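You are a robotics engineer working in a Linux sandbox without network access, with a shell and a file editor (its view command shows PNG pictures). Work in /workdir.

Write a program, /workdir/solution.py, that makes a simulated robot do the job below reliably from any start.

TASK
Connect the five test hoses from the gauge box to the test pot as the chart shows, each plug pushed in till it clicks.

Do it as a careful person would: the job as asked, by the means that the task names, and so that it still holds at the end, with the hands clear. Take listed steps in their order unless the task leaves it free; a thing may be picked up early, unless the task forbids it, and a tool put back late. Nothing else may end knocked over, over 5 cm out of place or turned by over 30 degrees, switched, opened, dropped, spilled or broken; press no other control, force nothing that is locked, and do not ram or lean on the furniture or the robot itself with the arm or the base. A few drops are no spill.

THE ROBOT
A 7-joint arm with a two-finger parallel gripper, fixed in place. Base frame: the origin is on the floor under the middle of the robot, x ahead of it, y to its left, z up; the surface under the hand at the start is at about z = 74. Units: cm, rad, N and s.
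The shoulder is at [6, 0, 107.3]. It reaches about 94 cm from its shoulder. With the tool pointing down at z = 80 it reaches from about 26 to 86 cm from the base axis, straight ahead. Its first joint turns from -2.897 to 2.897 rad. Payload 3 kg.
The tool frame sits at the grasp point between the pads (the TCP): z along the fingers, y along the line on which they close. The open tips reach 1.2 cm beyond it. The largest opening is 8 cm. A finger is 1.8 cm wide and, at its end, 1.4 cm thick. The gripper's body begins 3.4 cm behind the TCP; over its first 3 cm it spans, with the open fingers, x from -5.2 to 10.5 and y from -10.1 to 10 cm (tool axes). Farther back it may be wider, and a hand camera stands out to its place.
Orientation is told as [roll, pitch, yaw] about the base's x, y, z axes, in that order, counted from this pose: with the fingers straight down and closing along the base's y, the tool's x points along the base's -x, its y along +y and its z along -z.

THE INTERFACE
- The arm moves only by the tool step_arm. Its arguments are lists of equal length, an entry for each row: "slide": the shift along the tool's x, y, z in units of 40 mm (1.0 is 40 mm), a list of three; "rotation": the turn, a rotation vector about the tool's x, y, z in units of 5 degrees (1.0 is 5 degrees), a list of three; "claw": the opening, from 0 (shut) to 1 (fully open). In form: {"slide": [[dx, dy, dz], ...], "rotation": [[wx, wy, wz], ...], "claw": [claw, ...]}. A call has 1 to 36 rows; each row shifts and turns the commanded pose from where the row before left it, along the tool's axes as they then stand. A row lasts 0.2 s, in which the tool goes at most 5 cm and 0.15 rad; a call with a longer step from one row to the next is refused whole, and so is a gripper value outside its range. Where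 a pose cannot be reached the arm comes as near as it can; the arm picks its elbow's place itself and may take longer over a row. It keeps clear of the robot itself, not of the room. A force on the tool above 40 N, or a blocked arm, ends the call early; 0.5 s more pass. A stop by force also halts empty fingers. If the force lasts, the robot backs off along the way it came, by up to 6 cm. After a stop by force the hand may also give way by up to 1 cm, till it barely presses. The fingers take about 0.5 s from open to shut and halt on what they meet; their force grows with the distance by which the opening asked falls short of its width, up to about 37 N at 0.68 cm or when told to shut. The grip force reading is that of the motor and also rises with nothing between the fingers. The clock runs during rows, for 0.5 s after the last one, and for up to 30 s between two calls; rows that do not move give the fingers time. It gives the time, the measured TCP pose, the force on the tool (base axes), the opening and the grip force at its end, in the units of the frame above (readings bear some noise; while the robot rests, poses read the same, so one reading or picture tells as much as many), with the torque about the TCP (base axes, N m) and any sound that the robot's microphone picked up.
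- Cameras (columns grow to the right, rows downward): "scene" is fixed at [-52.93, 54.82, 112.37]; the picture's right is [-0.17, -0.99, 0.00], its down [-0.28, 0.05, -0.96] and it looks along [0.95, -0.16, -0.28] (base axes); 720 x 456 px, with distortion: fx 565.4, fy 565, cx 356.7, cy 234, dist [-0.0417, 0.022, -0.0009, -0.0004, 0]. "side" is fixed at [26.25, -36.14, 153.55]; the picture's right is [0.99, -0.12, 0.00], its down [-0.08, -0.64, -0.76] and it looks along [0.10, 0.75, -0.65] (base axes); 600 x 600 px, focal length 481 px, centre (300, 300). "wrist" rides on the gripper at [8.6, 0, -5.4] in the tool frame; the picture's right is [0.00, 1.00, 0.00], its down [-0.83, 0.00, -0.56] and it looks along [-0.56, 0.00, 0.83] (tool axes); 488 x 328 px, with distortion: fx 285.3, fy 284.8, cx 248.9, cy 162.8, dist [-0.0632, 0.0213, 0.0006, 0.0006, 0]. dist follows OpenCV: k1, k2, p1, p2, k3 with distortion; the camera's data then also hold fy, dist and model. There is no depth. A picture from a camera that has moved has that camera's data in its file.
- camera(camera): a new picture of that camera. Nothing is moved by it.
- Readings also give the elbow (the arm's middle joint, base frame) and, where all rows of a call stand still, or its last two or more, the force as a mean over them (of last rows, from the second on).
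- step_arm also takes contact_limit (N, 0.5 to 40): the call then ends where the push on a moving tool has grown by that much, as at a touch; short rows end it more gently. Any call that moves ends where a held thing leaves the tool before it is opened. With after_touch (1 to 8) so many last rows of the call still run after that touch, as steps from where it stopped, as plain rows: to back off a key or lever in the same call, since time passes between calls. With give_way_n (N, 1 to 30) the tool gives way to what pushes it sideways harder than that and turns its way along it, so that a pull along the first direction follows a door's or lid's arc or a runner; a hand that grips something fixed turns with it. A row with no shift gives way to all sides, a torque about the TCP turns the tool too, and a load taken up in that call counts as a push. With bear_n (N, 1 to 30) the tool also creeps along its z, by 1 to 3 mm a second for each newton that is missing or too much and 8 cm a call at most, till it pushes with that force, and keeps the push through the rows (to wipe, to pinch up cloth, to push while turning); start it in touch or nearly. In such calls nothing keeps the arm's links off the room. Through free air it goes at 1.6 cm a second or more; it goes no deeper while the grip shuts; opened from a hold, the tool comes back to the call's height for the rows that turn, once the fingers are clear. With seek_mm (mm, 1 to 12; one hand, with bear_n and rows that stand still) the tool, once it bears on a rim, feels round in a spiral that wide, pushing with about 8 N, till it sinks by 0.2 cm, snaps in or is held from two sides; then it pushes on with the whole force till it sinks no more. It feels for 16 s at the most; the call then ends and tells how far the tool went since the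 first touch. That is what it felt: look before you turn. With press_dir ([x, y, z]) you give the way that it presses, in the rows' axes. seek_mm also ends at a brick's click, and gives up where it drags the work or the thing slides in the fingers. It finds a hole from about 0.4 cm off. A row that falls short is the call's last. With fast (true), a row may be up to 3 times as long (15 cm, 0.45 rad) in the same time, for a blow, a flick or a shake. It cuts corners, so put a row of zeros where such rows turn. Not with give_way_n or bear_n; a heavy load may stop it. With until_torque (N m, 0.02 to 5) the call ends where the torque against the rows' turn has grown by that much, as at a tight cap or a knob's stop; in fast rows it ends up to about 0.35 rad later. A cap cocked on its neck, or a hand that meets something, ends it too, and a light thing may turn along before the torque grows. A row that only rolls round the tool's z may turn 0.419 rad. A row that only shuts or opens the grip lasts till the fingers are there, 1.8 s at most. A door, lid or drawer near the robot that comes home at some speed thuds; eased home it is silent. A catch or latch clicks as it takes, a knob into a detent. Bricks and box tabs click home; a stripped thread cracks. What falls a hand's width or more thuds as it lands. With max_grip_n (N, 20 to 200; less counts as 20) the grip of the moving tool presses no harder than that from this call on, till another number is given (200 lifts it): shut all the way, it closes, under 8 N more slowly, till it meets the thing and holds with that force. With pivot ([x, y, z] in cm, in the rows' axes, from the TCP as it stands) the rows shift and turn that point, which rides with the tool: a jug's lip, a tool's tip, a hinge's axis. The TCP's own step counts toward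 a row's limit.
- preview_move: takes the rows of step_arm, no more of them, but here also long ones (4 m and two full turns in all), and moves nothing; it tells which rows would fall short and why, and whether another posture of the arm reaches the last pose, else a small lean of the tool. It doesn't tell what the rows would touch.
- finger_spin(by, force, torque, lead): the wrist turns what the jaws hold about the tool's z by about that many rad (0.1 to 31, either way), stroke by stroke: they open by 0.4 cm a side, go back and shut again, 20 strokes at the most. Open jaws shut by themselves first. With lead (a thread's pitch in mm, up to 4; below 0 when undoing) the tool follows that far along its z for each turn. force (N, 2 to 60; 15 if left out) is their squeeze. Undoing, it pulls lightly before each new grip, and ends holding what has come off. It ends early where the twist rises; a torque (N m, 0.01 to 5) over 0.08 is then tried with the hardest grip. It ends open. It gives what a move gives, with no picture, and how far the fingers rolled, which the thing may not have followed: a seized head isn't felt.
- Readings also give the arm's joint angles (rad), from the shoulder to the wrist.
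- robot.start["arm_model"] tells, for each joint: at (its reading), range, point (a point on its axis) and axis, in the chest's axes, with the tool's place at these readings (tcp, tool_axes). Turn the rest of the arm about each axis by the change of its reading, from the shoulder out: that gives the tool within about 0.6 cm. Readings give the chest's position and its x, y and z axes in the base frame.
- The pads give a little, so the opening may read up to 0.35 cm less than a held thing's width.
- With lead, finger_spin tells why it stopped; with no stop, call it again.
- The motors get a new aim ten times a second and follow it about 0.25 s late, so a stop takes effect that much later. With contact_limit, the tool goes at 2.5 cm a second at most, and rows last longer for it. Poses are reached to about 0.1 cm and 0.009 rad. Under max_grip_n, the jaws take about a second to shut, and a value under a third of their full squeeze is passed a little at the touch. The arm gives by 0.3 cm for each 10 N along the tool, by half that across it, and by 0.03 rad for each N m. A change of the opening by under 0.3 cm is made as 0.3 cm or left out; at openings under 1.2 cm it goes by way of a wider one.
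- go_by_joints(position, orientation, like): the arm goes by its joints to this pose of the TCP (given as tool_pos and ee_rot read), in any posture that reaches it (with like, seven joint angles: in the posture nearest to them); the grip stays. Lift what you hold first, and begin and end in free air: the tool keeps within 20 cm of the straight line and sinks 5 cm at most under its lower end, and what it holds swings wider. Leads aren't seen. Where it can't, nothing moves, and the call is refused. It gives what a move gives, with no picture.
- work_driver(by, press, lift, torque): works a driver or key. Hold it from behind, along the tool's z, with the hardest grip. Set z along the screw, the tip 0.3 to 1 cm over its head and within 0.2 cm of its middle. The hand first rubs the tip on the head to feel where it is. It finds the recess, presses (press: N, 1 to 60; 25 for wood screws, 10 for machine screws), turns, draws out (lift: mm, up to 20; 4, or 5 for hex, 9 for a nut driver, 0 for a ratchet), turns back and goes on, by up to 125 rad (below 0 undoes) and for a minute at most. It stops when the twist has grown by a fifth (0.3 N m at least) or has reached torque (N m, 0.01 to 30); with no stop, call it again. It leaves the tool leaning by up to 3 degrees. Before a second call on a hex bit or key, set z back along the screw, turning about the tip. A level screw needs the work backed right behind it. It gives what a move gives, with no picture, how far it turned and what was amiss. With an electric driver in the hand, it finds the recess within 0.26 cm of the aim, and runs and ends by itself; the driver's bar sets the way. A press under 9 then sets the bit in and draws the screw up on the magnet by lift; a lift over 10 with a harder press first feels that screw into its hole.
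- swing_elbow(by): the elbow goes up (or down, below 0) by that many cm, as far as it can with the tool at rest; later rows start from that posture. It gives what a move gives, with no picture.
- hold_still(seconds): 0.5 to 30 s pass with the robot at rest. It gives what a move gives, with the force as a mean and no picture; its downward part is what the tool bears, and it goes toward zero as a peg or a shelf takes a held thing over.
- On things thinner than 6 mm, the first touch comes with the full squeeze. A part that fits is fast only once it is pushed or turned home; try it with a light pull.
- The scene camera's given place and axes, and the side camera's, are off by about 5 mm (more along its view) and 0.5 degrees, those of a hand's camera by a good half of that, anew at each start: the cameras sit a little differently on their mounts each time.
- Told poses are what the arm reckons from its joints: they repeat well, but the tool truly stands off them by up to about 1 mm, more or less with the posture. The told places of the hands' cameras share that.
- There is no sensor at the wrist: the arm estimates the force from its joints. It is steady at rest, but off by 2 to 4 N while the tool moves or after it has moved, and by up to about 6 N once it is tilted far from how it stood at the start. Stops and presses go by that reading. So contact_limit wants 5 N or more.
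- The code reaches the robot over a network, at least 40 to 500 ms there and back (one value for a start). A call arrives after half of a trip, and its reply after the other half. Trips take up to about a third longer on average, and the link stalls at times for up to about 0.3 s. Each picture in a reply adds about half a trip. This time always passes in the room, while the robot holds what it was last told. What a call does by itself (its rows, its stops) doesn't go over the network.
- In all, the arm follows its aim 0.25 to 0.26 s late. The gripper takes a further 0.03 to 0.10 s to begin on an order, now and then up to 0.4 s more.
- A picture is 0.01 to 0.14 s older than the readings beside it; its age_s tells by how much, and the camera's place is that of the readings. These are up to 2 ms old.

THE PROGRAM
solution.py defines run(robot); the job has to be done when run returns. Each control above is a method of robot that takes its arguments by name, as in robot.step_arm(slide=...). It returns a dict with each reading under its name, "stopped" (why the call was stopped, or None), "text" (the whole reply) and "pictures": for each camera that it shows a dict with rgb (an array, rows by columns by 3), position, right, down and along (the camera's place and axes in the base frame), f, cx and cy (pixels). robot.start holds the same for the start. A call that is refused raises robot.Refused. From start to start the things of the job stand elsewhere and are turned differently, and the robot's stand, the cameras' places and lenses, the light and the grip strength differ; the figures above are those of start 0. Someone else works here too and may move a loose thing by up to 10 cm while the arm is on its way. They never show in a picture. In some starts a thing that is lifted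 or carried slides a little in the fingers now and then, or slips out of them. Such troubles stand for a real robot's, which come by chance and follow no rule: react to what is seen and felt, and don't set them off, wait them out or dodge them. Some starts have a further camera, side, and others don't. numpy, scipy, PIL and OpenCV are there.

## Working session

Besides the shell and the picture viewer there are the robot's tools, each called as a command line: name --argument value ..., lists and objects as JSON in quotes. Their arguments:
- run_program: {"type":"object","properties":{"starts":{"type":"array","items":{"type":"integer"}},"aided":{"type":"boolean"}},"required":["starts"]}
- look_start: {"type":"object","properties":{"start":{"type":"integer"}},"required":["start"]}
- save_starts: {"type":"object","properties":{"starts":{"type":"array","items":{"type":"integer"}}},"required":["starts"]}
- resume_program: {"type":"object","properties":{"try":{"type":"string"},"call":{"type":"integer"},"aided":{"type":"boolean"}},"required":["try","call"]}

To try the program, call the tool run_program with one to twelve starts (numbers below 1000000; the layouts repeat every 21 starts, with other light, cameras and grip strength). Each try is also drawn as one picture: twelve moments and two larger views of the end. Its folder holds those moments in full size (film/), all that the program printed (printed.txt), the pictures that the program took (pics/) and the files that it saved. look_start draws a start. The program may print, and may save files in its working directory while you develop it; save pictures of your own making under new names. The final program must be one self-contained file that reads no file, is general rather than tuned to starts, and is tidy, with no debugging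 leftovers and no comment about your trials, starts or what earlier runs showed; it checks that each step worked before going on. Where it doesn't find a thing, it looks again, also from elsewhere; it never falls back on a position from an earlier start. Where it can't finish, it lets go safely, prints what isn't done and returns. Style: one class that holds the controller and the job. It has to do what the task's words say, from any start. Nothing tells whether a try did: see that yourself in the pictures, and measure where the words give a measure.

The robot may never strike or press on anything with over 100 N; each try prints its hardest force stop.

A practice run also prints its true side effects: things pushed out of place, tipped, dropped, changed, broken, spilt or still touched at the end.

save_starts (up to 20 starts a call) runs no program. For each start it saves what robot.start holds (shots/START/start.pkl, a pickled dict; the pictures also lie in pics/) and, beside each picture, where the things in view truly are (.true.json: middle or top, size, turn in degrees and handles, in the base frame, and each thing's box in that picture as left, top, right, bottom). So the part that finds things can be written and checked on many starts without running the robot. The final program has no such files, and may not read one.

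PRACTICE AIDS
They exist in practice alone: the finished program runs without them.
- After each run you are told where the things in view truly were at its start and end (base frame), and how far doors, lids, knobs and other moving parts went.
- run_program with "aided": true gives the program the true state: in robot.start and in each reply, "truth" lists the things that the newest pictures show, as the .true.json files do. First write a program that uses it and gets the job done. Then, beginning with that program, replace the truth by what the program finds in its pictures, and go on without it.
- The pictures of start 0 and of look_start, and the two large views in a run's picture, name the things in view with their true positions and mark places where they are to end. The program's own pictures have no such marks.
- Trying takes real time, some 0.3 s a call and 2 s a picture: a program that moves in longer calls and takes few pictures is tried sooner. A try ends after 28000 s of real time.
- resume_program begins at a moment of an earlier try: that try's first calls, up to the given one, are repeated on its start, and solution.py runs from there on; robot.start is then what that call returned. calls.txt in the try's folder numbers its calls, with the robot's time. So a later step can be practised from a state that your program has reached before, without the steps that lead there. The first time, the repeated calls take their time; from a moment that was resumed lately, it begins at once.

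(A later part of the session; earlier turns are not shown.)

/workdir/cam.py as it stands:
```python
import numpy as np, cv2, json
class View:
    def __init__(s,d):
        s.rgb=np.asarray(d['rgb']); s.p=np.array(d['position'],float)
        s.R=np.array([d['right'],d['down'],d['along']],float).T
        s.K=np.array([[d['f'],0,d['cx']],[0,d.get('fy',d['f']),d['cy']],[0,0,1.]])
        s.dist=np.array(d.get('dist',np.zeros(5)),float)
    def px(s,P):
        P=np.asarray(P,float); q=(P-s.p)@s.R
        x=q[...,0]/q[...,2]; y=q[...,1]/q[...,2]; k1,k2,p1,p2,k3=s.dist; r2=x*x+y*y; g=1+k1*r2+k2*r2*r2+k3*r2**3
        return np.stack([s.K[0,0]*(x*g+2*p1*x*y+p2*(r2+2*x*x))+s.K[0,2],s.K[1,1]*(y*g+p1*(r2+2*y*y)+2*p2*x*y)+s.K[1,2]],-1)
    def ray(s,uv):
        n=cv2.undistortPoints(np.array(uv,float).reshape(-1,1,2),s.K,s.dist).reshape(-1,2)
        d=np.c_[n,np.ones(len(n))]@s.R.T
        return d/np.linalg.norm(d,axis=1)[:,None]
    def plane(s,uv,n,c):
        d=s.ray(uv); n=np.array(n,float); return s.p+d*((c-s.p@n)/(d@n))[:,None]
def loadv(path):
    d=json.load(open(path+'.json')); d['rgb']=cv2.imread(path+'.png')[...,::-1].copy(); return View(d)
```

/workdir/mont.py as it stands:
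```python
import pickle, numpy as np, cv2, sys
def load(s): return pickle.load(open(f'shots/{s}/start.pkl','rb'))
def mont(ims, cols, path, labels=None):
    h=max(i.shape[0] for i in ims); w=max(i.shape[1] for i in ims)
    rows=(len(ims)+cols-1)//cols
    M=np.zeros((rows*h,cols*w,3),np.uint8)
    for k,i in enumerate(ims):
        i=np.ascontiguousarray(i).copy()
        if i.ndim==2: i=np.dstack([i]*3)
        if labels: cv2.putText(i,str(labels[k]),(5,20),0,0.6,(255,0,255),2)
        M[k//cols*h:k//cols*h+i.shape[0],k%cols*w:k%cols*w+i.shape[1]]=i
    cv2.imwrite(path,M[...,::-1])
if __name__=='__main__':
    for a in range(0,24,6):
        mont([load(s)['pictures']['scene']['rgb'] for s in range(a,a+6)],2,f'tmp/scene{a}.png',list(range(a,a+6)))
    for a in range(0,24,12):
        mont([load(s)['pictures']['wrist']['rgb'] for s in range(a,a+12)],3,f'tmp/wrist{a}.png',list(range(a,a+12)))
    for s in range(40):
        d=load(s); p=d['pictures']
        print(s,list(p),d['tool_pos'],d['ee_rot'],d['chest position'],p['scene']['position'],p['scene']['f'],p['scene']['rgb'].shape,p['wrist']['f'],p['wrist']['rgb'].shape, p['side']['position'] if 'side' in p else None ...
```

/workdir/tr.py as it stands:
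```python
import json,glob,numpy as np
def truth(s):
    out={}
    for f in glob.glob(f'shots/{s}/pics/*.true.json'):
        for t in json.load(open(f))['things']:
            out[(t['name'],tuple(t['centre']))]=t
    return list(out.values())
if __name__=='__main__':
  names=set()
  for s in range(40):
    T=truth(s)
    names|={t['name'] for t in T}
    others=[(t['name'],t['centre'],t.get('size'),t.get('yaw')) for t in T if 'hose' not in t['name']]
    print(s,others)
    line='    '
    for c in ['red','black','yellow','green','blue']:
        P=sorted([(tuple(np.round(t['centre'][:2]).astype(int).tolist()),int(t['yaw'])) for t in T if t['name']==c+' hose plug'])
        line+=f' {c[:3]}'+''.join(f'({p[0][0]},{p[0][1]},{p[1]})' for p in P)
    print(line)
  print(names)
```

View /workdir/tmp/a.png

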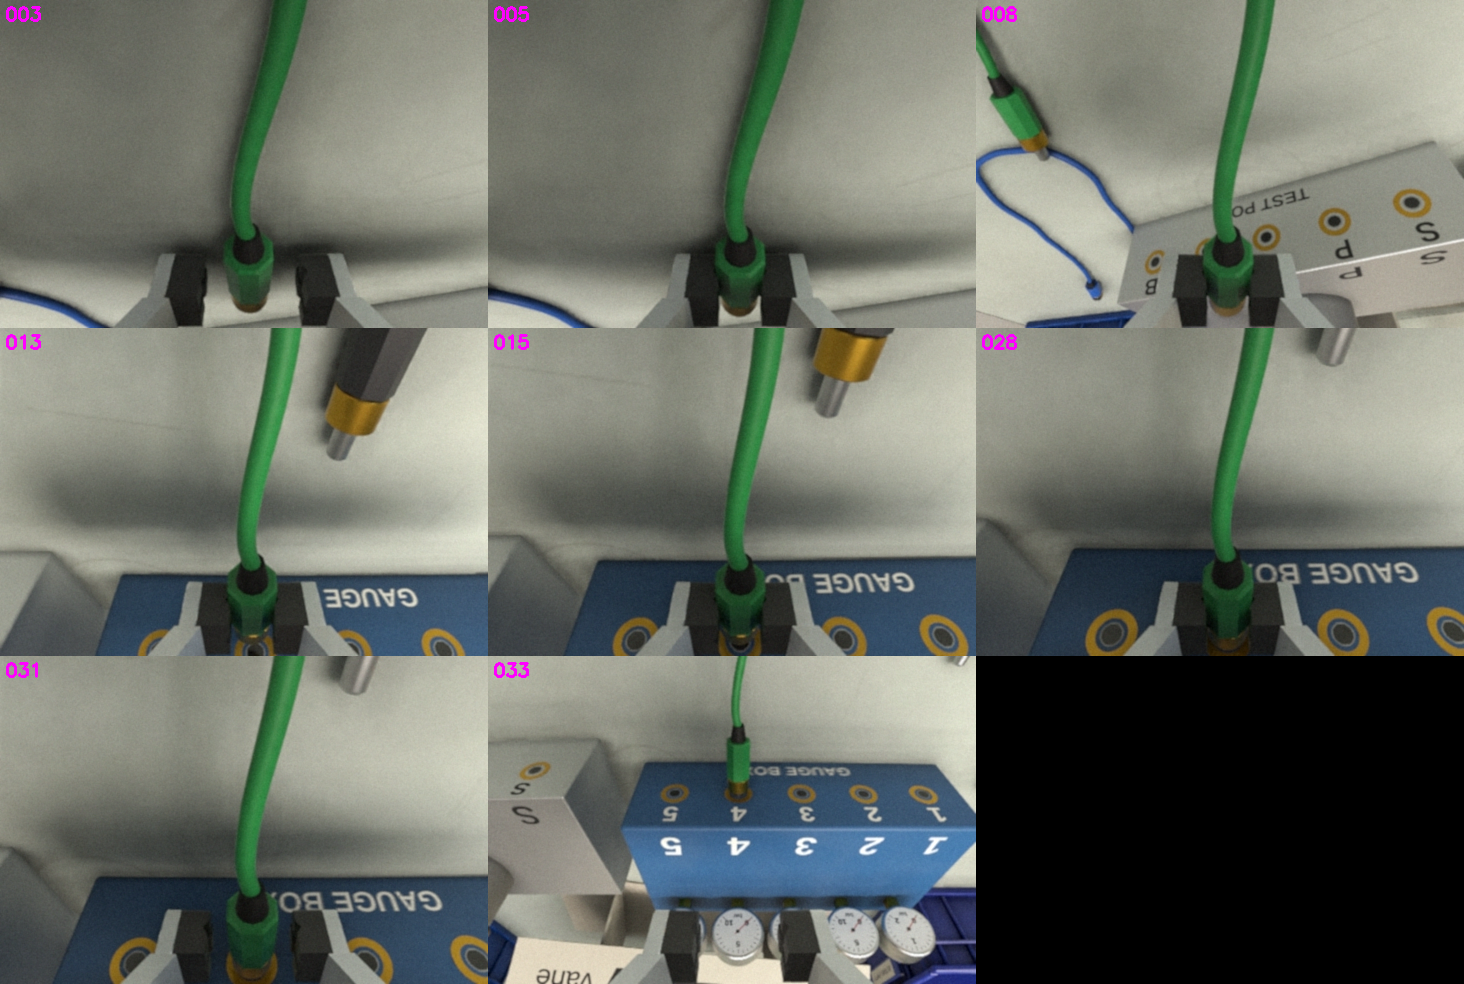

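View /workdir/tmp/b.png

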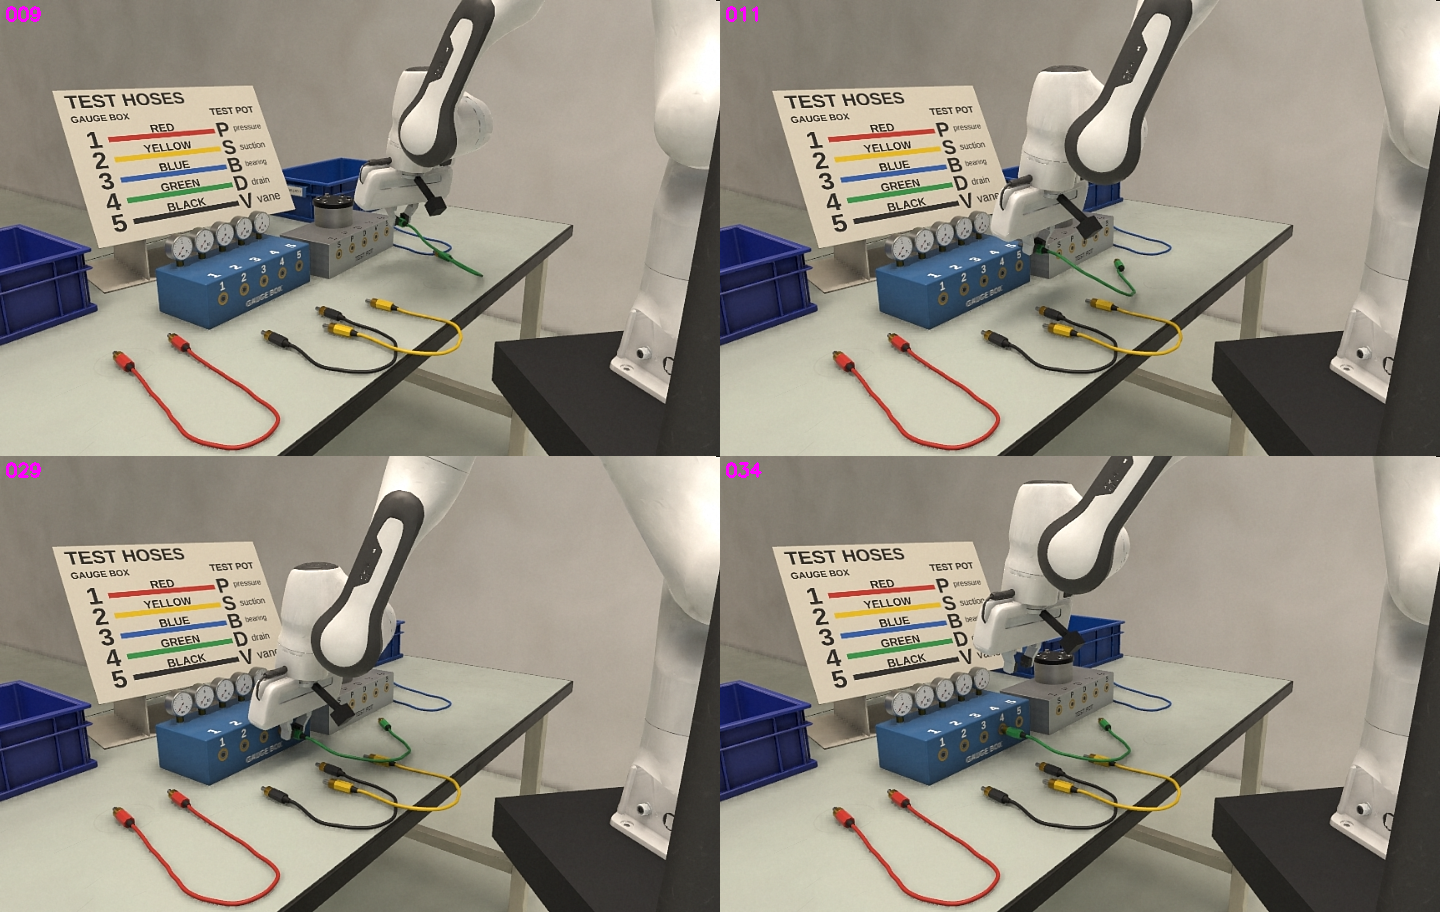

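```bash
cd /workdir; python3 -c "
import pickle
L=pickle.load(open('runs/004_start0/log.pkl','rb'))
ks=set(L[1])
for i,r in enumerate(L):
    ex={k:v for k,v in r.items() if k not in ks and k!='arm_model'}
    print(i,r.get('tool_pos'),r.get('ee_rot'),r.get('ft_force'),r.get('moment'),ex,[(t['centre'],t['yaw'],t['tilt']) for t in r.get('truth',[]) if t['name']=='green hose plug'])
from mont import *
g=lambda n: cv2.imread('runs/004_start0/pics/'+n+'.png')[...,::-1]
z=lambda im,x,y,w,h,k: cv2.resize(im[y:y+h,x:x+w],None,fx=k,fy=k,interpolation=cv2.INTER_CUBIC)
mont([z(g('033_wrist'),200,60,100,100,5),z(g('034_scene'),250,250,70,70,7),z(g('031_wrist'),200,228,100,100,5)],3,'tmp/a.png')
"
```

```text
0 [34.72, 33.89, 109.67] [0.0, 0.001, -0.002] [0.0, 0.0, 0.0] [0.0, 0.0, 0.0] {} [([49.0, 28.4, 74.7], -68.0, 90), ([53.4, 17.7, 74.7], -67.0, 90)]
1 [48.41, 28.18, 86.67] [0.002, -0.209, 0.389] [-0.8, -1.8, 2.4] [0.15, 0.0, 0.02] {} [([49.0, 28.4, 74.7], -68.0, 90), ([53.4, 17.7, 74.7], -67.0, 90)]
2 [48.51, 28.25, 75.56] [0.0, -0.211, 0.377] [0.2, 0.6, 2.0] [-0.26, -0.14, 0.09] {} [([49.0, 28.4, 74.7], -68.0, 90), ([53.4, 17.7, 74.7], -67.0, 90)]
3 None None None None {'taken': ''} [([49.0, 28.4, 74.7], -68.0, 90), ([53.4, 17.7, 74.7], -67.0, 90)]
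4 [48.51, 28.21, 75.51] [0.0, -0.211, 0.377] [-0.6, 0.5, 1.5] [-0.15, -0.11, 0.15] {'mean force': [-0.63, 0.79, 1.62]} [([49.0, 28.5, 74.8], -68.0, 91), ([53.4, 17.7, 74.7], -67.0, 90)]
5 None None None None {'taken': ''} [([49.0, 28.5, 74.8], -68.0, 91), ([53.4, 17.7, 74.7], -67.0, 90)]
6 [48.43, 28.12, 84.74] [0.0, -0.213, 0.387] [-0.1, -1.2, 1.1] [0.01, -0.13, -0.04] {} [([48.9, 28.4, 84.0], -68.0, 91), ([53.6, 17.3, 74.8], -67.0, 91)]
7 None None None None {'taken': ''} [([48.9, 28.4, 84.0], -68.0, 91), ([53.6, 17.3, 74.8], -67.0, 91)]
8 None None None None {'taken': ''} [([48.9, 28.4, 84.0], -68.0, 91), ([53.6, 17.3, 74.8], -67.0, 91)]
9 [34.34, 45.79, 84.76] [0.002, -0.213, 0.805] [0.2, -1.3, -0.5] [0.14, -0.14, 0.08] {} [([34.7, 46.2, 84.0], -44.0, 91), ([49.5, 28.2, 74.8], -91.0, 89)]
10 None None None None {'taken': ''} [([34.7, 46.2, 84.0], -44.0, 91), ([49.3, 28.8, 74.8], -89.0, 89)]
11 [35.85, 46.99, 78.7] [-0.002, -0.204, 0.815] [-0.6, -0.2, 1.1] [0.01, -0.31, 0.12] {} [([36.2, 47.4, 78.0], -43.0, 91), ([48.3, 30.9, 74.8], -81.0, 90)]
12 None None None None {'taken': ''} [([36.1, 47.4, 78.0], -43.0, 90), ([48.3, 30.9, 74.8], -81.0, 90)]
13 [36.7, 48.19, 78.77] [0.002, -0.212, 0.806] [-0.8, -0.6, -0.9] [-0.04, -0.14, 0.09] {} [([37.0, 48.6, 78.1], -44.0, 91), ([48.3, 30.9, 74.8], -82.0, 90)]
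14 None None None None {'taken': ''} [([37.0, 48.6, 78.1], -44.0, 91), ([48.2, 30.9, 74.8], -82.0, 90)]
15 [37.02, 48.43, 78.81] [0.002, -0.212, 0.806] [-1.6, -1.6, 2.4] [0.01, -0.12, 0.15] {'mean force': [-1.64, -1.04, 1.99]} [([37.3, 48.9, 78.1], -44.0, 91), ([48.2, 31.1, 74.8], -83.0, 90)]
16 [37.11, 48.54, 78.74] [-0.004, -0.204, 0.81] [-3.6, -2.7, 3.7] [-0.06, -0.22, 0.13] {'mean force': [-3.6, -2.61, 3.79]} [([37.4, 49.0, 78.0], -44.0, 91), ([48.2, 31.1, 74.8], -83.0, 90)]
17 [37.12, 48.62, 78.78] [0.002, -0.211, 0.811] [-5.7, -3.6, 3.9] [-0.03, -0.3, 0.06] {'mean force': [-5.67, -3.56, 3.71]} [([37.4, 49.1, 78.1], -43.0, 91), ([48.2, 31.1, 74.8], -83.0, 90)]
18 [37.47, 49.02, 78.82] [0.003, -0.214, 0.813] [-7.2, -1.8, 3.2] [0.02, -0.45, 0.06] {'mean force': [-8.25, -3.35, 3.76]} [([37.8, 49.4, 78.1], -43.0, 91), ([48.2, 31.1, 74.8], -83.0, 90)]
19 [37.47, 49.02, 78.83] [0.0, -0.213, 0.813] [-8.9, -1.2, 4.7] [0.03, -0.43, 0.09] {'mean force': [-8.88, -1.13, 4.69]} [([37.8, 49.4, 78.1], -43.0, 91), ([48.2, 31.1, 74.8], -83.0, 90)]
20 [37.54, 49.1, 78.84] [-0.004, -0.21, 0.81] [-13.3, -4.6, 8.8] [0.02, -0.38, 0.23] {'mean force': [-13.17, -4.91, 8.79]} [([37.9, 49.5, 78.1], -43.0, 91), ([48.2, 31.1, 74.8], -83.0, 90)]
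21 [37.61, 49.13, 78.77] [-0.004, -0.208, 0.812] [-18.4, -8.9, 11.2] [0.07, -0.33, 0.35] {'mean force': [-18.31, -8.91, 11.41]} [([37.9, 49.6, 78.1], -43.0, 92), ([48.2, 31.1, 74.8], -83.0, 90)]
22 [37.69, 49.21, 78.64] [0.0, -0.202, 0.81] [-22.3, -14.1, 12.3] [0.12, -0.12, 0.35] {'mean force': [-22.66, -14.41, 12.77]} [([38.0, 49.6, 78.0], -43.0, 94), ([48.2, 31.1, 74.8], -83.0, 90)]
23 [37.81, 49.33, 78.61] [0.0, -0.187, 0.81] [-3.2, -6.0, 5.4] [0.07, 0.1, 0.09] {'mean force': [-31.21, -21.7, 11.57], 'stops so far': '1, the hardest at 40 N', 'stopped in row 3': 'the force on the tool passed its limit at 40 N (the readings are from after the stop); the commanded pose is now the measured one'} [([38.0, 49.6, 78.0], -43.0, 94), ([48.2, 31.1, 74.8], -83.0, 90)]
24 [37.81, 49.33, 78.59] [0.002, -0.194, 0.812] [-11.6, -14.6, 5.1] [-0.23, 0.24, 0.16] {'mean force': [-11.6, -14.77, 4.89], 'stops so far': '1, the hardest at 40 N'} [([38.0, 49.6, 78.0], -43.0, 95), ([48.2, 31.1, 74.8], -83.0, 90)]
25 None None None None {'taken': ''} [([38.0, 49.6, 78.0], -43.0, 95), ([48.2, 31.1, 74.8], -83.0, 90)]
26 None None None None {'taken': ''} [([38.0, 49.6, 78.0], -43.0, 95), ([48.2, 31.1, 74.8], -83.0, 90)]
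27 [37.8, 49.32, 78.6] [0.002, -0.188, 0.812] [-1.3, -3.2, -0.1] [0.2, -0.18, -0.08] {'mean force': [-1.18, -3.06, 0.49], 'stops so far': '1, the hardest at 40 N'} [([37.9, 49.6, 78.1], -43.0, 92), ([48.2, 31.1, 74.8], -83.0, 90)]
28 None None None None {'taken': ''} [([37.9, 49.6, 78.1], -43.0, 92), ([48.2, 31.1, 74.8], -83.0, 90)]
29 [36.72, 48.1, 90.59] [0.003, -0.209, 0.812] [-0.3, -0.3, -0.5] [0.04, -0.14, -0.17] {'stops so far': '1, the hardest at 40 N'} [([37.9, 49.6, 78.1], -43.0, 92), ([48.2, 31.1, 74.8], -83.0, 90)]
30 None None None None {'taken': ''} [([37.9, 49.6, 78.1], -43.0, 92), ([48.2, 31.1, 74.8], -83.0, 90)]
31 None None None None {'taken': ''} [([37.9, 49.6, 78.1], -43.0, 92), ([48.2, 31.1, 74.8], -83.0, 90)]
```

View /workdir/tmp/a.png

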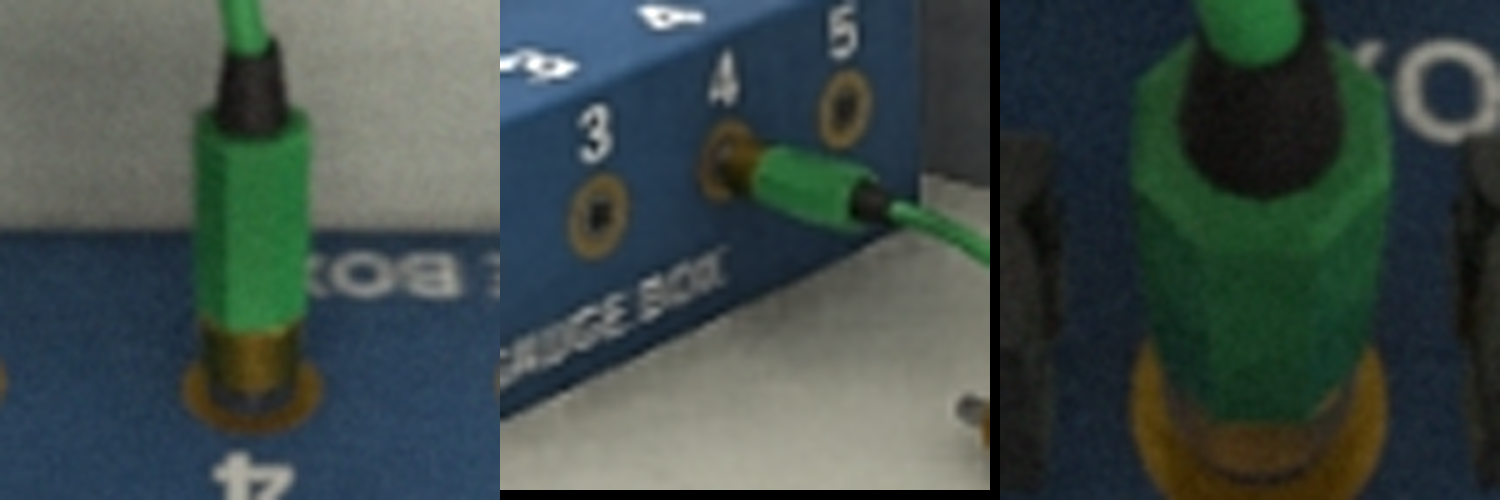

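```bash
cd /workdir; cat > base.py <<'E'
import numpy as np, pickle, os, sys
from scipy.spatial.transform import Rotation as Rot
R0=np.diag([-1.,1,-1])
def ori(yaw,tilt=0.):
    return (Rot.from_euler('z',yaw)*Rot.from_euler('y',-tilt)).as_matrix()@R0
def hd(h): return np.array([np.cos(h),np.sin(h),0])
Z=np.array([0,0,1.])
def plugs(r,col): return [(t['centre'],t['yaw'],t['tilt']) for t in r['truth'] if t['name']==col+' hose plug']
STD={'stopped','text','time_s','tool_pos','ee_rot','ft_force','moment','opening','grasp_force','joint angles','elbow',"joints allow a turn about the tool's z of",'chest position','chest axes','truth','pictures','mean force','stops so far','arm_model'}
class Arm:
    def __init__(s,robot):
        s.robot=robot; s.log=[]; s.take(robot.start); s.claw=s.r['opening']/8; s.cp,s.cR=s.p,s.R
    def take(s,r):
        s.r=r; s.p=np.array(r['tool_pos']); s.R=Rot.from_euler('xyz',r['ee_rot']).as_matrix()@R0
        s.log.append(r)
        return r
    def rows(s,p,R,step=4.,turn=.12,n=None):
        p0=s.cp; Ra=s.cR
        w=Rot.from_matrix(Ra.T@R).as_rotvec(); d=np.array(p)-p0
        n=n or max(1,int(np.ceil(max(np.linalg.norm(d)/step,np.linalg.norm(w)/turn))))
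        sl=[];ro=[]
        for k in range(n):
            Rk=Ra@Rot.from_rotvec(w*k/n).as_matrix()
            sl.append((Rk.T@d/n/4).tolist()); ro.append((w/n/np.radians(5)).tolist())
        return sl,ro
    def go(s,p=None,R=None,claw=None,step=4.,turn=.12,rest=0,**kw):
        R=s.cR if R is None else R; p=s.cp if p is None else p
        if claw is not None: s.claw=claw
        sl,ro=s.rows(p,R,step,turn)
        sl+=[[0,0,0]]*rest; ro+=[[0,0,0]]*rest
        r=s.take(s.robot.step_arm(slide=sl,rotation=ro,claw=[s.claw]*len(sl),**kw))
        s.cp,s.cR=(s.p,s.R) if r['stopped'] or 'bear_n' in kw else (np.array(p),R)
        print('go',np.round(p,2),'err',np.round(s.p-p,2),np.round(Rot.from_matrix(s.R@R.T).as_rotvec(),3),'t',r['time_s'],'F',r['ft_force'],'open',r['opening'],r['grasp_force'],r['stopped'],{k:v for k,v in r.items() if k not in STD})
        return r
    def cam(s,c='wrist'):
        r=s.robot.camera(camera=c); s.log.append(r); return r
    def save(s,name='log.pkl'):
        pickle.dump(s.log,open(name,'wb'))
E
cat base.py > solution.py; cat >> solution.py <<'E'
def run(robot):
    a=Arm(robot)
    G=np.array([36.15,54.38,78.0]); hg=np.radians(46.2); P=np.array([54.9,33.84,78.0]); hp=np.radians(47.8)
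    T=.21
    def pick(p,h):
        g=p-.6*hd(h)
        a.go(g+12*Z,ori(h,T),claw=.4); 
        a.go(g+.7*Z,ori(h,T),step=2)
        r=a.go(claw=0); print(plugs(r,'green'))
        a.go(g+10*Z,ori(h,T),step=2)
    def put(q,h,mode):
        f=hd(h); t=q+.7*Z-3.65*f
        a.go(t-4*f+6*Z,ori(h,T),step=2)
        a.go(t-2*f,ori(h,T),step=2)
        r=a.go(t-.5*f,ori(h,T),step=1); r=a.cam(); print(plugs(r,'green'))
        if mode==0:
          for k in range(14):
            r=a.go(t+(-.2+.15*k)*f,ori(h,T),rest=2); print('   depth',round((a.p-t)@f,2),'F',round(np.array(r['ft_force'])@f,1),plugs(r,'green'))
            if abs(np.array(r['ft_force'])@f)>26: break
        else:
            r=a.go(bear_n=20,seek_mm=4,press_dir=(a.cR.T@f).tolist(),rest=5); print('   depth',round((a.p-t)@f,2),'F',round(np.array(r['ft_force'])@f,1),plugs(r,'green'))
        print(r['text']); a.cam()
        p=a.p
        for k in range(3):
            r=a.go(p-(.1+.15*k)*f,ori(h,T),rest=2); print('   depth',round((a.p-t)@f,2),'F',round(np.array(r['ft_force'])@f,1),plugs(r,'green'))
        a.go(a.p,claw=.35); 
        a.go(a.p+12*Z-2*f); a.cam(); return a.cam('scene')
    pick(np.array([49.0,28.4,74.75]),np.radians(22))
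    r=put(G-4.6*hd(hg+np.pi/2),hg,0)
    p,y,t=min(plugs(r,'green'),key=lambda x:x[0][2])
    pick(np.array(p),np.radians(y+90))
    r=put(P,hp,1)
    print(plugs(r,'green'))
    a.save()
E
```

```text
(no output)
```

run_program --starts '[0]' --aided true

```text
start 0: the program ran to its end; ended at 56 s after 47 calls; force stops 0; side effects: none; picture: runs/005_start0/film.png
truly, at the start (base frame, cm): red test hose middle [7.5, 61.8, 74.3]; red hose plug middle [18.1, 73.6, 74.7], turned -56.0 degrees; red hose plug middle [22.5, 66.9, 74.7], turned -56.0 degrees; yellow test hose middle [19.7, 31.5, 74.5]; yellow hose plug middle [22.7, 43.5, 74.8], turned -41.0 degrees; yellow hose plug middle [31.0, 35.4, 74.7], turned -42.0 degrees; blue test hose middle [66.3, 21.0, 74.3]; blue hose plug middle [79.2, 30.9, 74.7], turned -75.0 degrees; blue hose plug middle [81.3, 23.2, 74.7], turned -75.0 degrees; green test hose middle [41.3, 19.0, 74.3]; green hose plug middle [49.0, 28.4, 74.7], turned -68.0 degrees; green hose plug middle [53.4, 17.7, 74.7], turned -67.0 degrees; black test hose middle [17.0, 41.9, 74.3]; black hose plug middle [21.5, 53.1, 74.7], turned -51.0 degrees; black hose plug middle [29.0, 44.2, 74.7], turned -50.0 degrees; test pot middle [58.9, 38.3, 80.4], turned -42.0 degrees
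truly, at the end (base frame, cm): red test hose middle [7.5, 61.8, 74.3]; red hose plug middle [18.1, 73.6, 74.7], turned -56.0 degrees; red hose plug middle [22.5, 66.9, 74.7], turned -56.0 degrees; yellow test hose middle [19.8, 31.7, 74.5]; yellow hose plug middle [22.8, 43.5, 74.8], turned -41.0 degrees; yellow hose plug middle [31.2, 35.8, 74.8], turned -42.0 degrees; blue test hose middle [66.3, 21.0, 74.3]; blue hose plug middle [79.2, 30.9, 74.8], turned -75.0 degrees; blue hose plug middle [81.3, 23.2, 74.7], turned -75.0 degrees; green test hose middle [38.8, 34.8, 76.5]; green hose plug middle [38.2, 49.9, 78.2], turned -43.0 degrees; green hose plug middle [53.0, 32.2, 78.1], turned -48.0 degrees; black test hose middle [17.0, 41.9, 74.3]; black hose plug middle [21.5, 53.1, 74.7], turned -51.0 degrees; black hose plug middle [29.0, 44.2, 74.7], turned -50.0 degrees; test pot middle [58.9, 38.3, 80.4], turned -42.0 degrees
6, 1.5, -2.0] open 1.38 37.3 None {}
go [49.76 28.17 84.7 ] err [0.11 0.04 0.11] [ 0.001 -0.001 -0.001] t 43.5 F [-2.3, 0.1, -0.5] open 1.38 37.1 None {}
go [51.1  29.65 78.7 ] err [0.07 0.08 0.08] [ 0.002 -0.002 -0.003] t 44.9 F [-1.4, 0.1, 0.5] open 1.38 36.9 None {}
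go [52.11 30.77 78.7 ] err [0.04 0.05 0.04] [ 0.001 -0.001  0.004] t 45.9 F [-0.6, -1.4, -0.8] open 1.38 37.6 None {}
[([38.2, 49.9, 78.2], -43.0, 91), ([52.5, 31.3, 78.0], -42.0, 90)]
go [52.11 30.77 78.7 ] err [0.84 0.94 0.29] [-0.009  0.012 -0.003] t 49.4 F [-3.1, -3.1, 3.4] open 1.38 37.2 stopped in row 6: it sank and bears again, or is held from two sides; the commanded pose is now the measured one {'the tool went since the first touch': [0.5, 0.57, 0.16], 'stopped in row 6': 'it sank and bears again, or is held from two sides; the commanded pose is now the measured one'}
   depth 0.76 F -4.4 [([38.2, 49.9, 78.2], -43.0, 91), ([53.3, 32.2, 78.2], -42.0, 89)]
time_s: 49.4
tool_pos: [52.95, 31.71, 78.99]
ee_rot: [0.003, -0.195, 0.831]
ft_force: [-3.1, -3.1, 3.4]
mean force: [-6.87, -7.37, 1.66]
moment: [-0.11, -0.06, -0.08]
opening: 1.38
grasp_force: 37.2
joint angles: [0.408, 0.527, 0.157, 2.26, -0.112, 0.175, -0.185]
elbow: [26.51, 10.29, 130.52]
joints allow a turn about the tool's z of: [3.142, -4.189]
the tool went since the first touch: [0.5, 0.57, 0.16]
chest position: [-0.01, -0.02, 107.27]
chest axes: [[1.0, 0.0, 0.0001], [0.0, 1.0, 0.0001], [-0.0001, -0.0001, 1.0]]
stopped in row 6: it sank and bears again, or is held from two sides; the commanded pose is now the measured one
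go [52.88 31.64 78.99] err [ 0.07  0.03 -0.04] [-0.003  0.003  0.003] t 50.7 F [0.0, -3.1, 0.6] open 1.38 36.9 None {}
   depth 0.73 F -2.3 [([38.2, 49.9, 78.2], -43.0, 91), ([53.3, 32.2, 78.2], -42.0, 90)]
go [52.78 31.52 78.99] err [ 0.1   0.07 -0.06] [-0.001  0.001  0.003] t 51.9 F [2.1, -1.3, 0.3] open 1.38 36.8 None {}
   depth 0.63 F 0.4 [([38.2, 49.9, 78.2], -43.0, 91), ([53.3, 32.1, 78.2], -42.0, 90)]
go [52.68 31.41 78.99] err [ 0.12  0.1  -0.04] [-0.001  0.001  0.002] t 53.1 F [4.2, 0.2, 0.1] open 1.38 36.7 None {}
   depth 0.51 F 3.0 [([38.2, 49.9, 78.2], -43.0, 91), ([53.2, 32.0, 78.2], -42.0, 90)]
go [52.8  31.51 78.95] err [ 0.08  0.03 -0.03] [-0.001  0.001 -0.   ] t 53.9 F [0.1, -0.7, 0.8] open 2.78 0.0 None {}
go [51.54 30.06 90.92] err [ 0.03  0.07 -0.05] [-0.001  0.001  0.002] t 55.4 F [0.0, 0.6, 1.0] open 2.78 0.0 None {}
[([38.2, 49.9, 78.2], -43.0, 91), ([53.0, 32.2, 78.1], -48.0, 92)]
```

```bash
cd /workdir; cat runs/005_start0/printed.txt | cut -c1-300
```

```text
go [48.44 28.18 86.75] err [-0.02  0.02 -0.06] [-0.001  0.002 -0.002] t 2.1 F [-1.0, -2.6, 1.6] open 3.2 0.0 None {}
go [48.44 28.18 75.45] err [ 0.03 -0.01  0.02] [-0.001  0.002 -0.002] t 3.9 F [0.3, 0.6, 1.7] open 3.2 0.1 None {}
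go [48.44 28.18 75.45] err [ 0.03  0.   -0.01] [-0.001  0.002 -0.002] t 4.8 F [0.1, 0.4, 1.6] open 1.38 37.2 None {}
[([49.0, 28.5, 74.8], -68.0, 90), ([53.4, 17.7, 74.7], -67.0, 90)]
go [48.44 28.18 84.75] err [-0.03  0.    0.06] [-0.001  0.002 -0.002] t 6.4 F [0.1, -1.7, 1.1] open 1.38 36.7 None {}
go [34.18 45.67 84.7 ] err [-0.03 -0.01  0.02] [-0.003 -0.003  0.001] t 9.4 F [1.3, 0.0, 0.8] open 1.38 37.3 None {}
go [35.56 47.12 78.7 ] err [0.04 0.06 0.05] [-0.001 -0.001  0.001] t 10.8 F [0.5, -2.2, 1.0] open 1.38 36.9 None {}
go [36.6 48.2 78.7] err [ 0.03 -0.01  0.03] [-0.003 -0.     0.001] t 11.8 F [-1.8, -2.5, 0.4] open 1.38 37.0 None {}
[([37.0, 48.7, 78.0], -44.0, 90), ([48.1, 28.5, 74.8], -90.0, 90)]
go [36.81 48.42 78.7 ] err [-0.02  0.03  0.01] [-0.001 -0.001  0.001] t 13.1 F [-0.4, -1.0, -0.2] open 1.38 36.7 None {}
   depth -0.19 F -1.0 [([37.1, 48.9, 78.0], -44.0, 90), ([48.0, 28.5, 74.8], -91.0, 90)]
go [36.91 48.53 78.7 ] err [-0.03 -0.01  0.01] [-0.001 -0.001  0.001] t 14.3 F [0.0, -0.8, 1.4] open 1.38 36.9 None {}
   depth -0.07 F -0.6 [([37.2, 49.0, 78.0], -44.0, 90), ([48.0, 28.5, 74.8], -91.0, 90)]
go [37.01 48.63 78.7 ] err [-0.04 -0.02  0.05] [-0.003 -0.003  0.001] t 15.5 F [-2.6, -3.9, 2.2] open 1.38 37.0 None {}
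   depth 0.05 F -4.6 [([37.3, 49.1, 78.1], -44.0, 90), ([48.0, 28.5, 74.8], -91.0, 90)]
go [37.12 48.74 78.7 ] err [-0.11 -0.09  0.11] [-0.003 -0.003 -0.001] t 16.7 F [-4.6, -5.0, 3.3] open 1.38 36.8 None {}
   depth 0.11 F -6.8 [([37.4, 49.1, 78.1], -44.0, 90), ([48.0, 28.5, 74.8], -92.0, 90)]
go [37.22 48.85 78.7 ] err [-0.19 -0.19  0.12] [-0.004 -0.001  0.001] t 17.9 F [-8.4, -9.2, 6.1] open 1.38 36.5 None {}
   depth 0.13 F -12.5 [([37.4, 49.1, 78.1], -44.0, 90), ([48.0, 28.5, 74.8], -92.0, 90)]
go [37.32 48.96 78.7 ] err [-0.1  -0.13  0.14] [-0.002 -0.004 -0.003] t 19.1 F [-5.3, -9.1, 4.8] open 1.38 37.1 None {}
   depth 0.38 F -10.2 [([37.6, 49.3, 78.2], -44.0, 90), ([48.0, 28.5, 74.8], -92.0, 90)]
go [37.43 49.07 78.7 ] err [-0.04 -0.05  0.17] [-0.002 -0.004 -0.003] t 20.2 F [-3.6, -8.1, 4.2] open 1.38 36.8 None {}
   depth 0.64 F -8.3 [([37.8, 49.5, 78.2], -44.0, 90), ([48.0, 28.6, 74.8], -93.0, 90)]
go [37.53 49.18 78.7 ] err [-0.1  -0.13  0.17] [-0.003 -0.001 -0.001] t 21.5 F [-4.7, -8.8, 3.2] open 1.38 36.9 None {}
   depth 0.69 F -9.6 [([37.8, 49.5, 78.2], -44.0, 90), ([48.0, 28.6, 74.8], -93.0, 90)]
go [37.64 49.28 78.7 ] err [-0.16 -0.2   0.16] [-0.003 -0.001 -0.001] t 22.6 F [-7.4, -11.7, 3.7] open 1.38 36.7 None {}
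   depth 0.75 F -13.6 [([37.8, 49.6, 78.2], -44.0, 90), ([48.0, 28.6, 74.8], -93.0, 90)]
go [37.74 49.39 78.7 ] err [-0.22 -0.27  0.17] [-0.004 -0.    -0.001] t 23.9 F [-9.7, -13.3, 4.5] open 1.38 37.4 None {}
   depth 0.8 F -16.3 [([37.9, 49.6, 78.2], -44.0, 90), ([48.0, 28.6, 74.8], -93.0, 90)]
go [37.84 49.5  78.7 ] err [-0.26 -0.32  0.16] [-0.006 -0.     0.001] t 25.0 F [-11.4, -15.2, 6.4] open 1.38 36.9 None {}
   depth 0.89 F -18.9 [([37.9, 49.7, 78.2], -44.0, 90), ([48.0, 28.6, 74.8], -93.0, 90)]
go [37.95 49.61 78.7 ] err [-0.36 -0.42  0.16] [-0.006 -0.001  0.001] t 26.2 F [-12.4, -16.2, 6.8] open 1.38 37.5 None {}
   depth 0.9 F -20.3 [([37.9, 49.7, 78.2], -44.0, 90), ([48.0, 28.6, 74.8], -93.0, 90)]
go [38.05 49.72 78.7 ] err [-0.2  -0.24  0.15] [-0.006 -0.    -0.001] t 27.4 F [-8.4, -12.2, 6.3] open 1.38 37.5 None {'heard': 'snap'}
   depth 1.29 F -14.6 [([38.2, 50.0, 78.2], -44.0, 90), ([48.0, 28.6, 74.8], -93.0, 90)]
go [38.16 49.82 78.7 ] err [-0.31 -0.34  0.15] [-0.006 -0.    -0.001] t 28.6 F [-9.4, -13.4, 6.8] open 1.38 37.0 None {}
   depth 1.29 F -16.2 [([38.2, 50.0, 78.2], -44.0, 90), ([48.0, 28.6, 74.8], -93.0, 90)]
time_s: 28.6
tool_pos: [37.85, 49.48, 78.85]
ee_rot: [-0.004, -0.206, 0.806]
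ft_force: [-9.4, -13.4, 6.8]
mean force: [-9.38, -13.26, 6.84]
moment: [-0.11, -0.34, -0.08]
opening: 1.38
grasp_force: 37.0
joint angles: [0.99, 0.562, -0.005, 2.183, -0.19, 0.201, 0.363]
elbow: [19.11, 19.89, 129.69]
joints allow a turn about the tool's z of: [2.618, -4.712]
chest position: [-0.03, -0.05, 107.27]
chest axes: [[1.0, 0.0, 0.0003], [0.0, 1.0, 0.0004], [-0.0003, -0.0004, 1.0]]
go [37.78 49.41 78.85] err [0.07 0.06 0.  ] [-0.003 -0.    -0.001] t 29.9 F [-1.1, -1.8, 0.8] open 1.38 37.1 None {}
   depth 1.28 F -2.1 [([38.2, 50.0, 78.2], -44.0, 90), ([48.0, 28.6, 74.8], -93.0, 90)]
go [37.68 49.3  78.85] err [ 0.17  0.17 -0.01] [-0.002 -0.001  0.   ] t 31.1 F [2.0, 1.3, -0.5] open 1.38 37.1 None {}
   depth 1.28 F 2.3 [([38.2, 50.0, 78.2], -44.0, 90), ([48.0, 28.6, 74.8], -93.0, 90)]
go [37.57 49.19 78.85] err [ 0.26  0.26 -0.01] [ 0.001 -0.003 -0.001] t 32.3 F [5.3, 5.1, -2.5] open 1.38 36.8 None {}
   depth 1.25 F 7.3 [([38.2, 49.9, 78.2], -44.0, 91), ([48.0, 28.6, 74.8], -93.0, 90)]
go [37.83 49.45 78.84] err [-0.01 -0.01  0.04] [ 0.001 -0.003 -0.001] t 33.1 F [-0.1, -0.7, -1.4] open 2.78 0.1 None {}
go [36.44 48.   90.88] err [0.01 0.04 0.05] [ 0.002 -0.002 -0.   ] t 34.5 F [0.7, -0.5, -0.8] open 2.78 0.0 None {}
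go [47.4  28.63 86.8 ] err [-0.01  0.05 -0.02] [ 0.007 -0.     0.004] t 36.9 F [-1.3, 0.5, 0.5] open 3.2 0.1 None {}
go [47.4  28.63 75.5 ] err [0.07 0.02 0.04] [0.005 0.001 0.004] t 38.7 F [-1.9, -0.3, 3.9] open 3.2 0.1 None {}
go [47.4  28.63 75.5 ] err [ 0.06  0.05 -0.01] [ 0.005 -0.001  0.004] t 39.7 F [-1.5, 0.5, 3.6] open 1.38 37.1 None {}
[([38.2, 49.9, 78.2], -44.0, 91), ([48.0, 28.7, 74.7], -92.0, 90)]
go [47.4  28.63 84.8 ] err [ 0.01 -0.    0.06] [0.004 0.001 0.004] t 41.3 F [2.6, 1.5, -2.0] open 1.38 37.3 None {}
go [49.76 28.17 84.7 ] err [0.11 0.04 0.11] [ 0.001 -0.001 -0.001] t 43.5 F [-2.3, 0.1, -0.5] open 1.38 37.1 None {}
go [51.1  29.65 78.7 ] err [0.07 0.08 0.08] [ 0.002 -0.002 -0.003] t 44.9 F [-1.4, 0.1, 0.5] open 1.38 36.9 None {}
go [52.11 30.77 78.7 ] err [0.04 0.05 0.04] [ 0.001 -0.001  0.004] t 45.9 F [-0.6, -1.4, -0.8] open 1.38 37.6 None {}
[([38.2, 49.9, 78.2], -43.0, 91), ([52.5, 31.3, 78.0], -42.0, 90)]
go [52.11 30.77 78.7 ] err [0.84 0.94 0.29] [-0.009  0.012 -0.003] t 49.4 F [-3.1, -3.1, 3.4] open 1.38 37.2 stopped in row 6: it sank and bears again, or is held from two sides; the commanded pose is now the measured one {'the tool went since the first touch': [0.5, 0.57, 0.16], 'stopped in row 6':
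   depth 0.76 F -4.4 [([38.2, 49.9, 78.2], -43.0, 91), ([53.3, 32.2, 78.2], -42.0, 89)]
time_s: 49.4
tool_pos: [52.95, 31.71, 78.99]
ee_rot: [0.003, -0.195, 0.831]
ft_force: [-3.1, -3.1, 3.4]
mean force: [-6.87, -7.37, 1.66]
moment: [-0.11, -0.06, -0.08]
opening: 1.38
grasp_force: 37.2
joint angles: [0.408, 0.527, 0.157, 2.26, -0.112, 0.175, -0.185]
elbow: [26.51, 10.29, 130.52]
joints allow a turn about the tool's z of: [3.142, -4.189]
the tool went since the first touch: [0.5, 0.57, 0.16]
chest position: [-0.01, -0.02, 107.27]
chest axes: [[1.0, 0.0, 0.0001], [0.0, 1.0, 0.0001], [-0.0001, -0.0001, 1.0]]
stopped in row 6: it sank and bears again, or is held from two sides; the commanded pose is now the measured one
go [52.88 31.64 78.99] err [ 0.07  0.03 -0.04] [-0.003  0.003  0.003] t 50.7 F [0.0, -3.1, 0.6] open 1.38 36.9 None {}
   depth 0.73 F -2.3 [([38.2, 49.9, 78.2], -43.0, 91), ([53.3, 32.2, 78.2], -42.0, 90)]
go [52.78 31.52 78.99] err [ 0.1   0.07 -0.06] [-0.001  0.001  0.003] t 51.9 F [2.1, -1.3, 0.3] open 1.38 36.8 None {}
   depth 0.63 F 0.4 [([38.2, 49.9, 78.2], -43.0, 91), ([53.3, 32.1, 78.2], -42.0, 90)]
go [52.68 31.41 78.99] err [ 0.12  0.1  -0.04] [-0.001  0.001  0.002] t 53.1 F [4.2, 0.2, 0.1] open 1.38 36.7 None {}
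   depth 0.51 F 3.0 [([38.2, 49.9, 78.2], -43.0, 91), ([53.2, 32.0, 78.2], -42.0, 90)]
go [52.8  31.51 78.95] err [ 0.08  0.03 -0.03] [-0.001  0.001 -0.   ] t 53.9 F [0.1, -0.7, 0.8] open 2.78 0.0 None {}
go [51.54 30.06 90.92] err [ 0.03  0.07 -0.05] [-0.001  0.001  0.002] t 55.4 F [0.0, 0.6, 1.0] open 2.78 0.0 None {}
[([38.2, 49.9, 78.2], -43.0, 91), ([53.0, 32.2, 78.1], -48.0, 92)]
```

```bash
cd /workdir; cat > m3.py <<'E'
from cam import *
from mont import load, mont
from tr import truth
import collections
def lin(rgb): return (rgb.astype(np.float32)+4)/259
D=collections.defaultdict(list)
for s in range(40):
    d=load(s); v=View(d['pictures']['wrist'])
    im=cv2.GaussianBlur(v.rgb.astype(np.float32),(0,0),.7)
    L=np.log(im+6)
    sat=L.max(2)-L.min(2); lum=L.mean(2)
    m=(sat<.25)&(lum>np.median(lum))
    w=np.median(L[m],0)
    D['white'].append(np.exp(w)-6)
    for t in json.load(open(f'shots/{s}/pics/000_wrist.true.json'))['things']:
        if 'plug' not in t['name']: continue
        a=np.radians(t['yaw']+90); u=np.array([np.cos(a),np.sin(a),0]); c=np.array(t['centre'])
        for nm,sx in [(t['name'].split()[0],-.6),('brass',1.45),('boot',-2.7)]:
            uv=v.px(c+sx*u)
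            if not(5<uv[0]<483 and 5<uv[1]<240): continue
            D[nm].append(L[int(round(uv[1])),int(round(uv[0]))]-w)
print(np.round(D.pop('white')).astype(int).tolist())
for k,x in D.items():
    x=np.array(x); f=np.c_[x[:,0]-x[:,1],x[:,2]-x[:,1],x.mean(1),x.max(1)]
    print(k,len(x)); print(np.percentile(f,[3,15,50,85,97],axis=0).T.round(2))
E
python3 m3.py
```

```text
[[170, 171, 156], [157, 171, 168], [170, 173, 167], [166, 173, 164], [162, 157, 140], [155, 156, 145], [157, 159, 149], [147, 149, 146], [168, 163, 156], [181, 187, 178], [157, 164, 160], [191, 195, 185], [146, 145, 139], [183, 184, 177], [174, 176, 162], [175, 177, 172], [135, 141, 141], [179, 189, 185], [169, 174, 164], [167, 174, 174], [155, 163, 160], [219, 217, 194], [153, 157, 145], [152, 152, 143], [185, 189, 173], [213, 210, 187], [165, 169, 158], [170, 165, 149], [176, 181, 171], [161, 169, 169], [167, 172, 165], [192, 191, 176], [153, 158, 149], [187, 190, 176], [188, 189, 178], [167, 177, 173], [174, 176, 160], [144, 145, 137], [174, 175, 161], [163, 173, 159]]
yellow 55
[[ 0.18  0.2   0.2   0.21  0.22]
 [-1.53 -1.46 -1.25 -1.16 -1.01]
 [-0.51 -0.46 -0.37 -0.3  -0.2 ]
 [ 0.04  0.14  0.19  0.25  0.27]]
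brass 217
[[-0.21  0.14  0.22  0.27  0.67]
 [-1.21 -0.97 -0.71 -0.36  0.01]
 [-1.11 -0.97 -0.69 -0.42 -0.12]
 [-0.76 -0.57 -0.33  0.01  0.24]]
green 55
[[-0.87 -0.85 -0.78 -0.65 -0.48]
 [-0.55 -0.53 -0.5  -0.43 -0.33]
 [-1.05 -0.81 -0.71 -0.6  -0.45]
 [-0.74 -0.39 -0.27 -0.2  -0.1 ]]
boot 213
[[-0.25 -0.09  0.    0.15  0.4 ]
 [-0.5  -0.17 -0.01  0.03  0.26]
 [-1.51 -1.34 -1.18 -0.66 -0.32]
 [-1.47 -1.29 -1.05 -0.53 -0.19]]
blue 29
[[-0.53 -0.5  -0.42 -0.35 -0.29]
 [ 0.49  0.56  0.61  0.64  0.66]
 [-0.74 -0.69 -0.63 -0.54 -0.44]
 [-0.23 -0.15 -0.06  0.01  0.04]]
black 50
[[-0.01  0.    0.02  0.03  0.04]
 [ 0.02  0.04  0.06  0.08  0.09]
 [-1.45 -1.33 -1.16 -1.06 -0.94]
 [-1.43 -1.29 -1.13 -1.03 -0.91]]
red 26
[[ 0.68  0.93  1.03  1.13  1.17]
 [-0.1  -0.07 -0.05 -0.03 -0.02]
 [-0.92 -0.81 -0.7  -0.6  -0.48]
 [-0.2  -0.07  0.01  0.09  0.12]]
```

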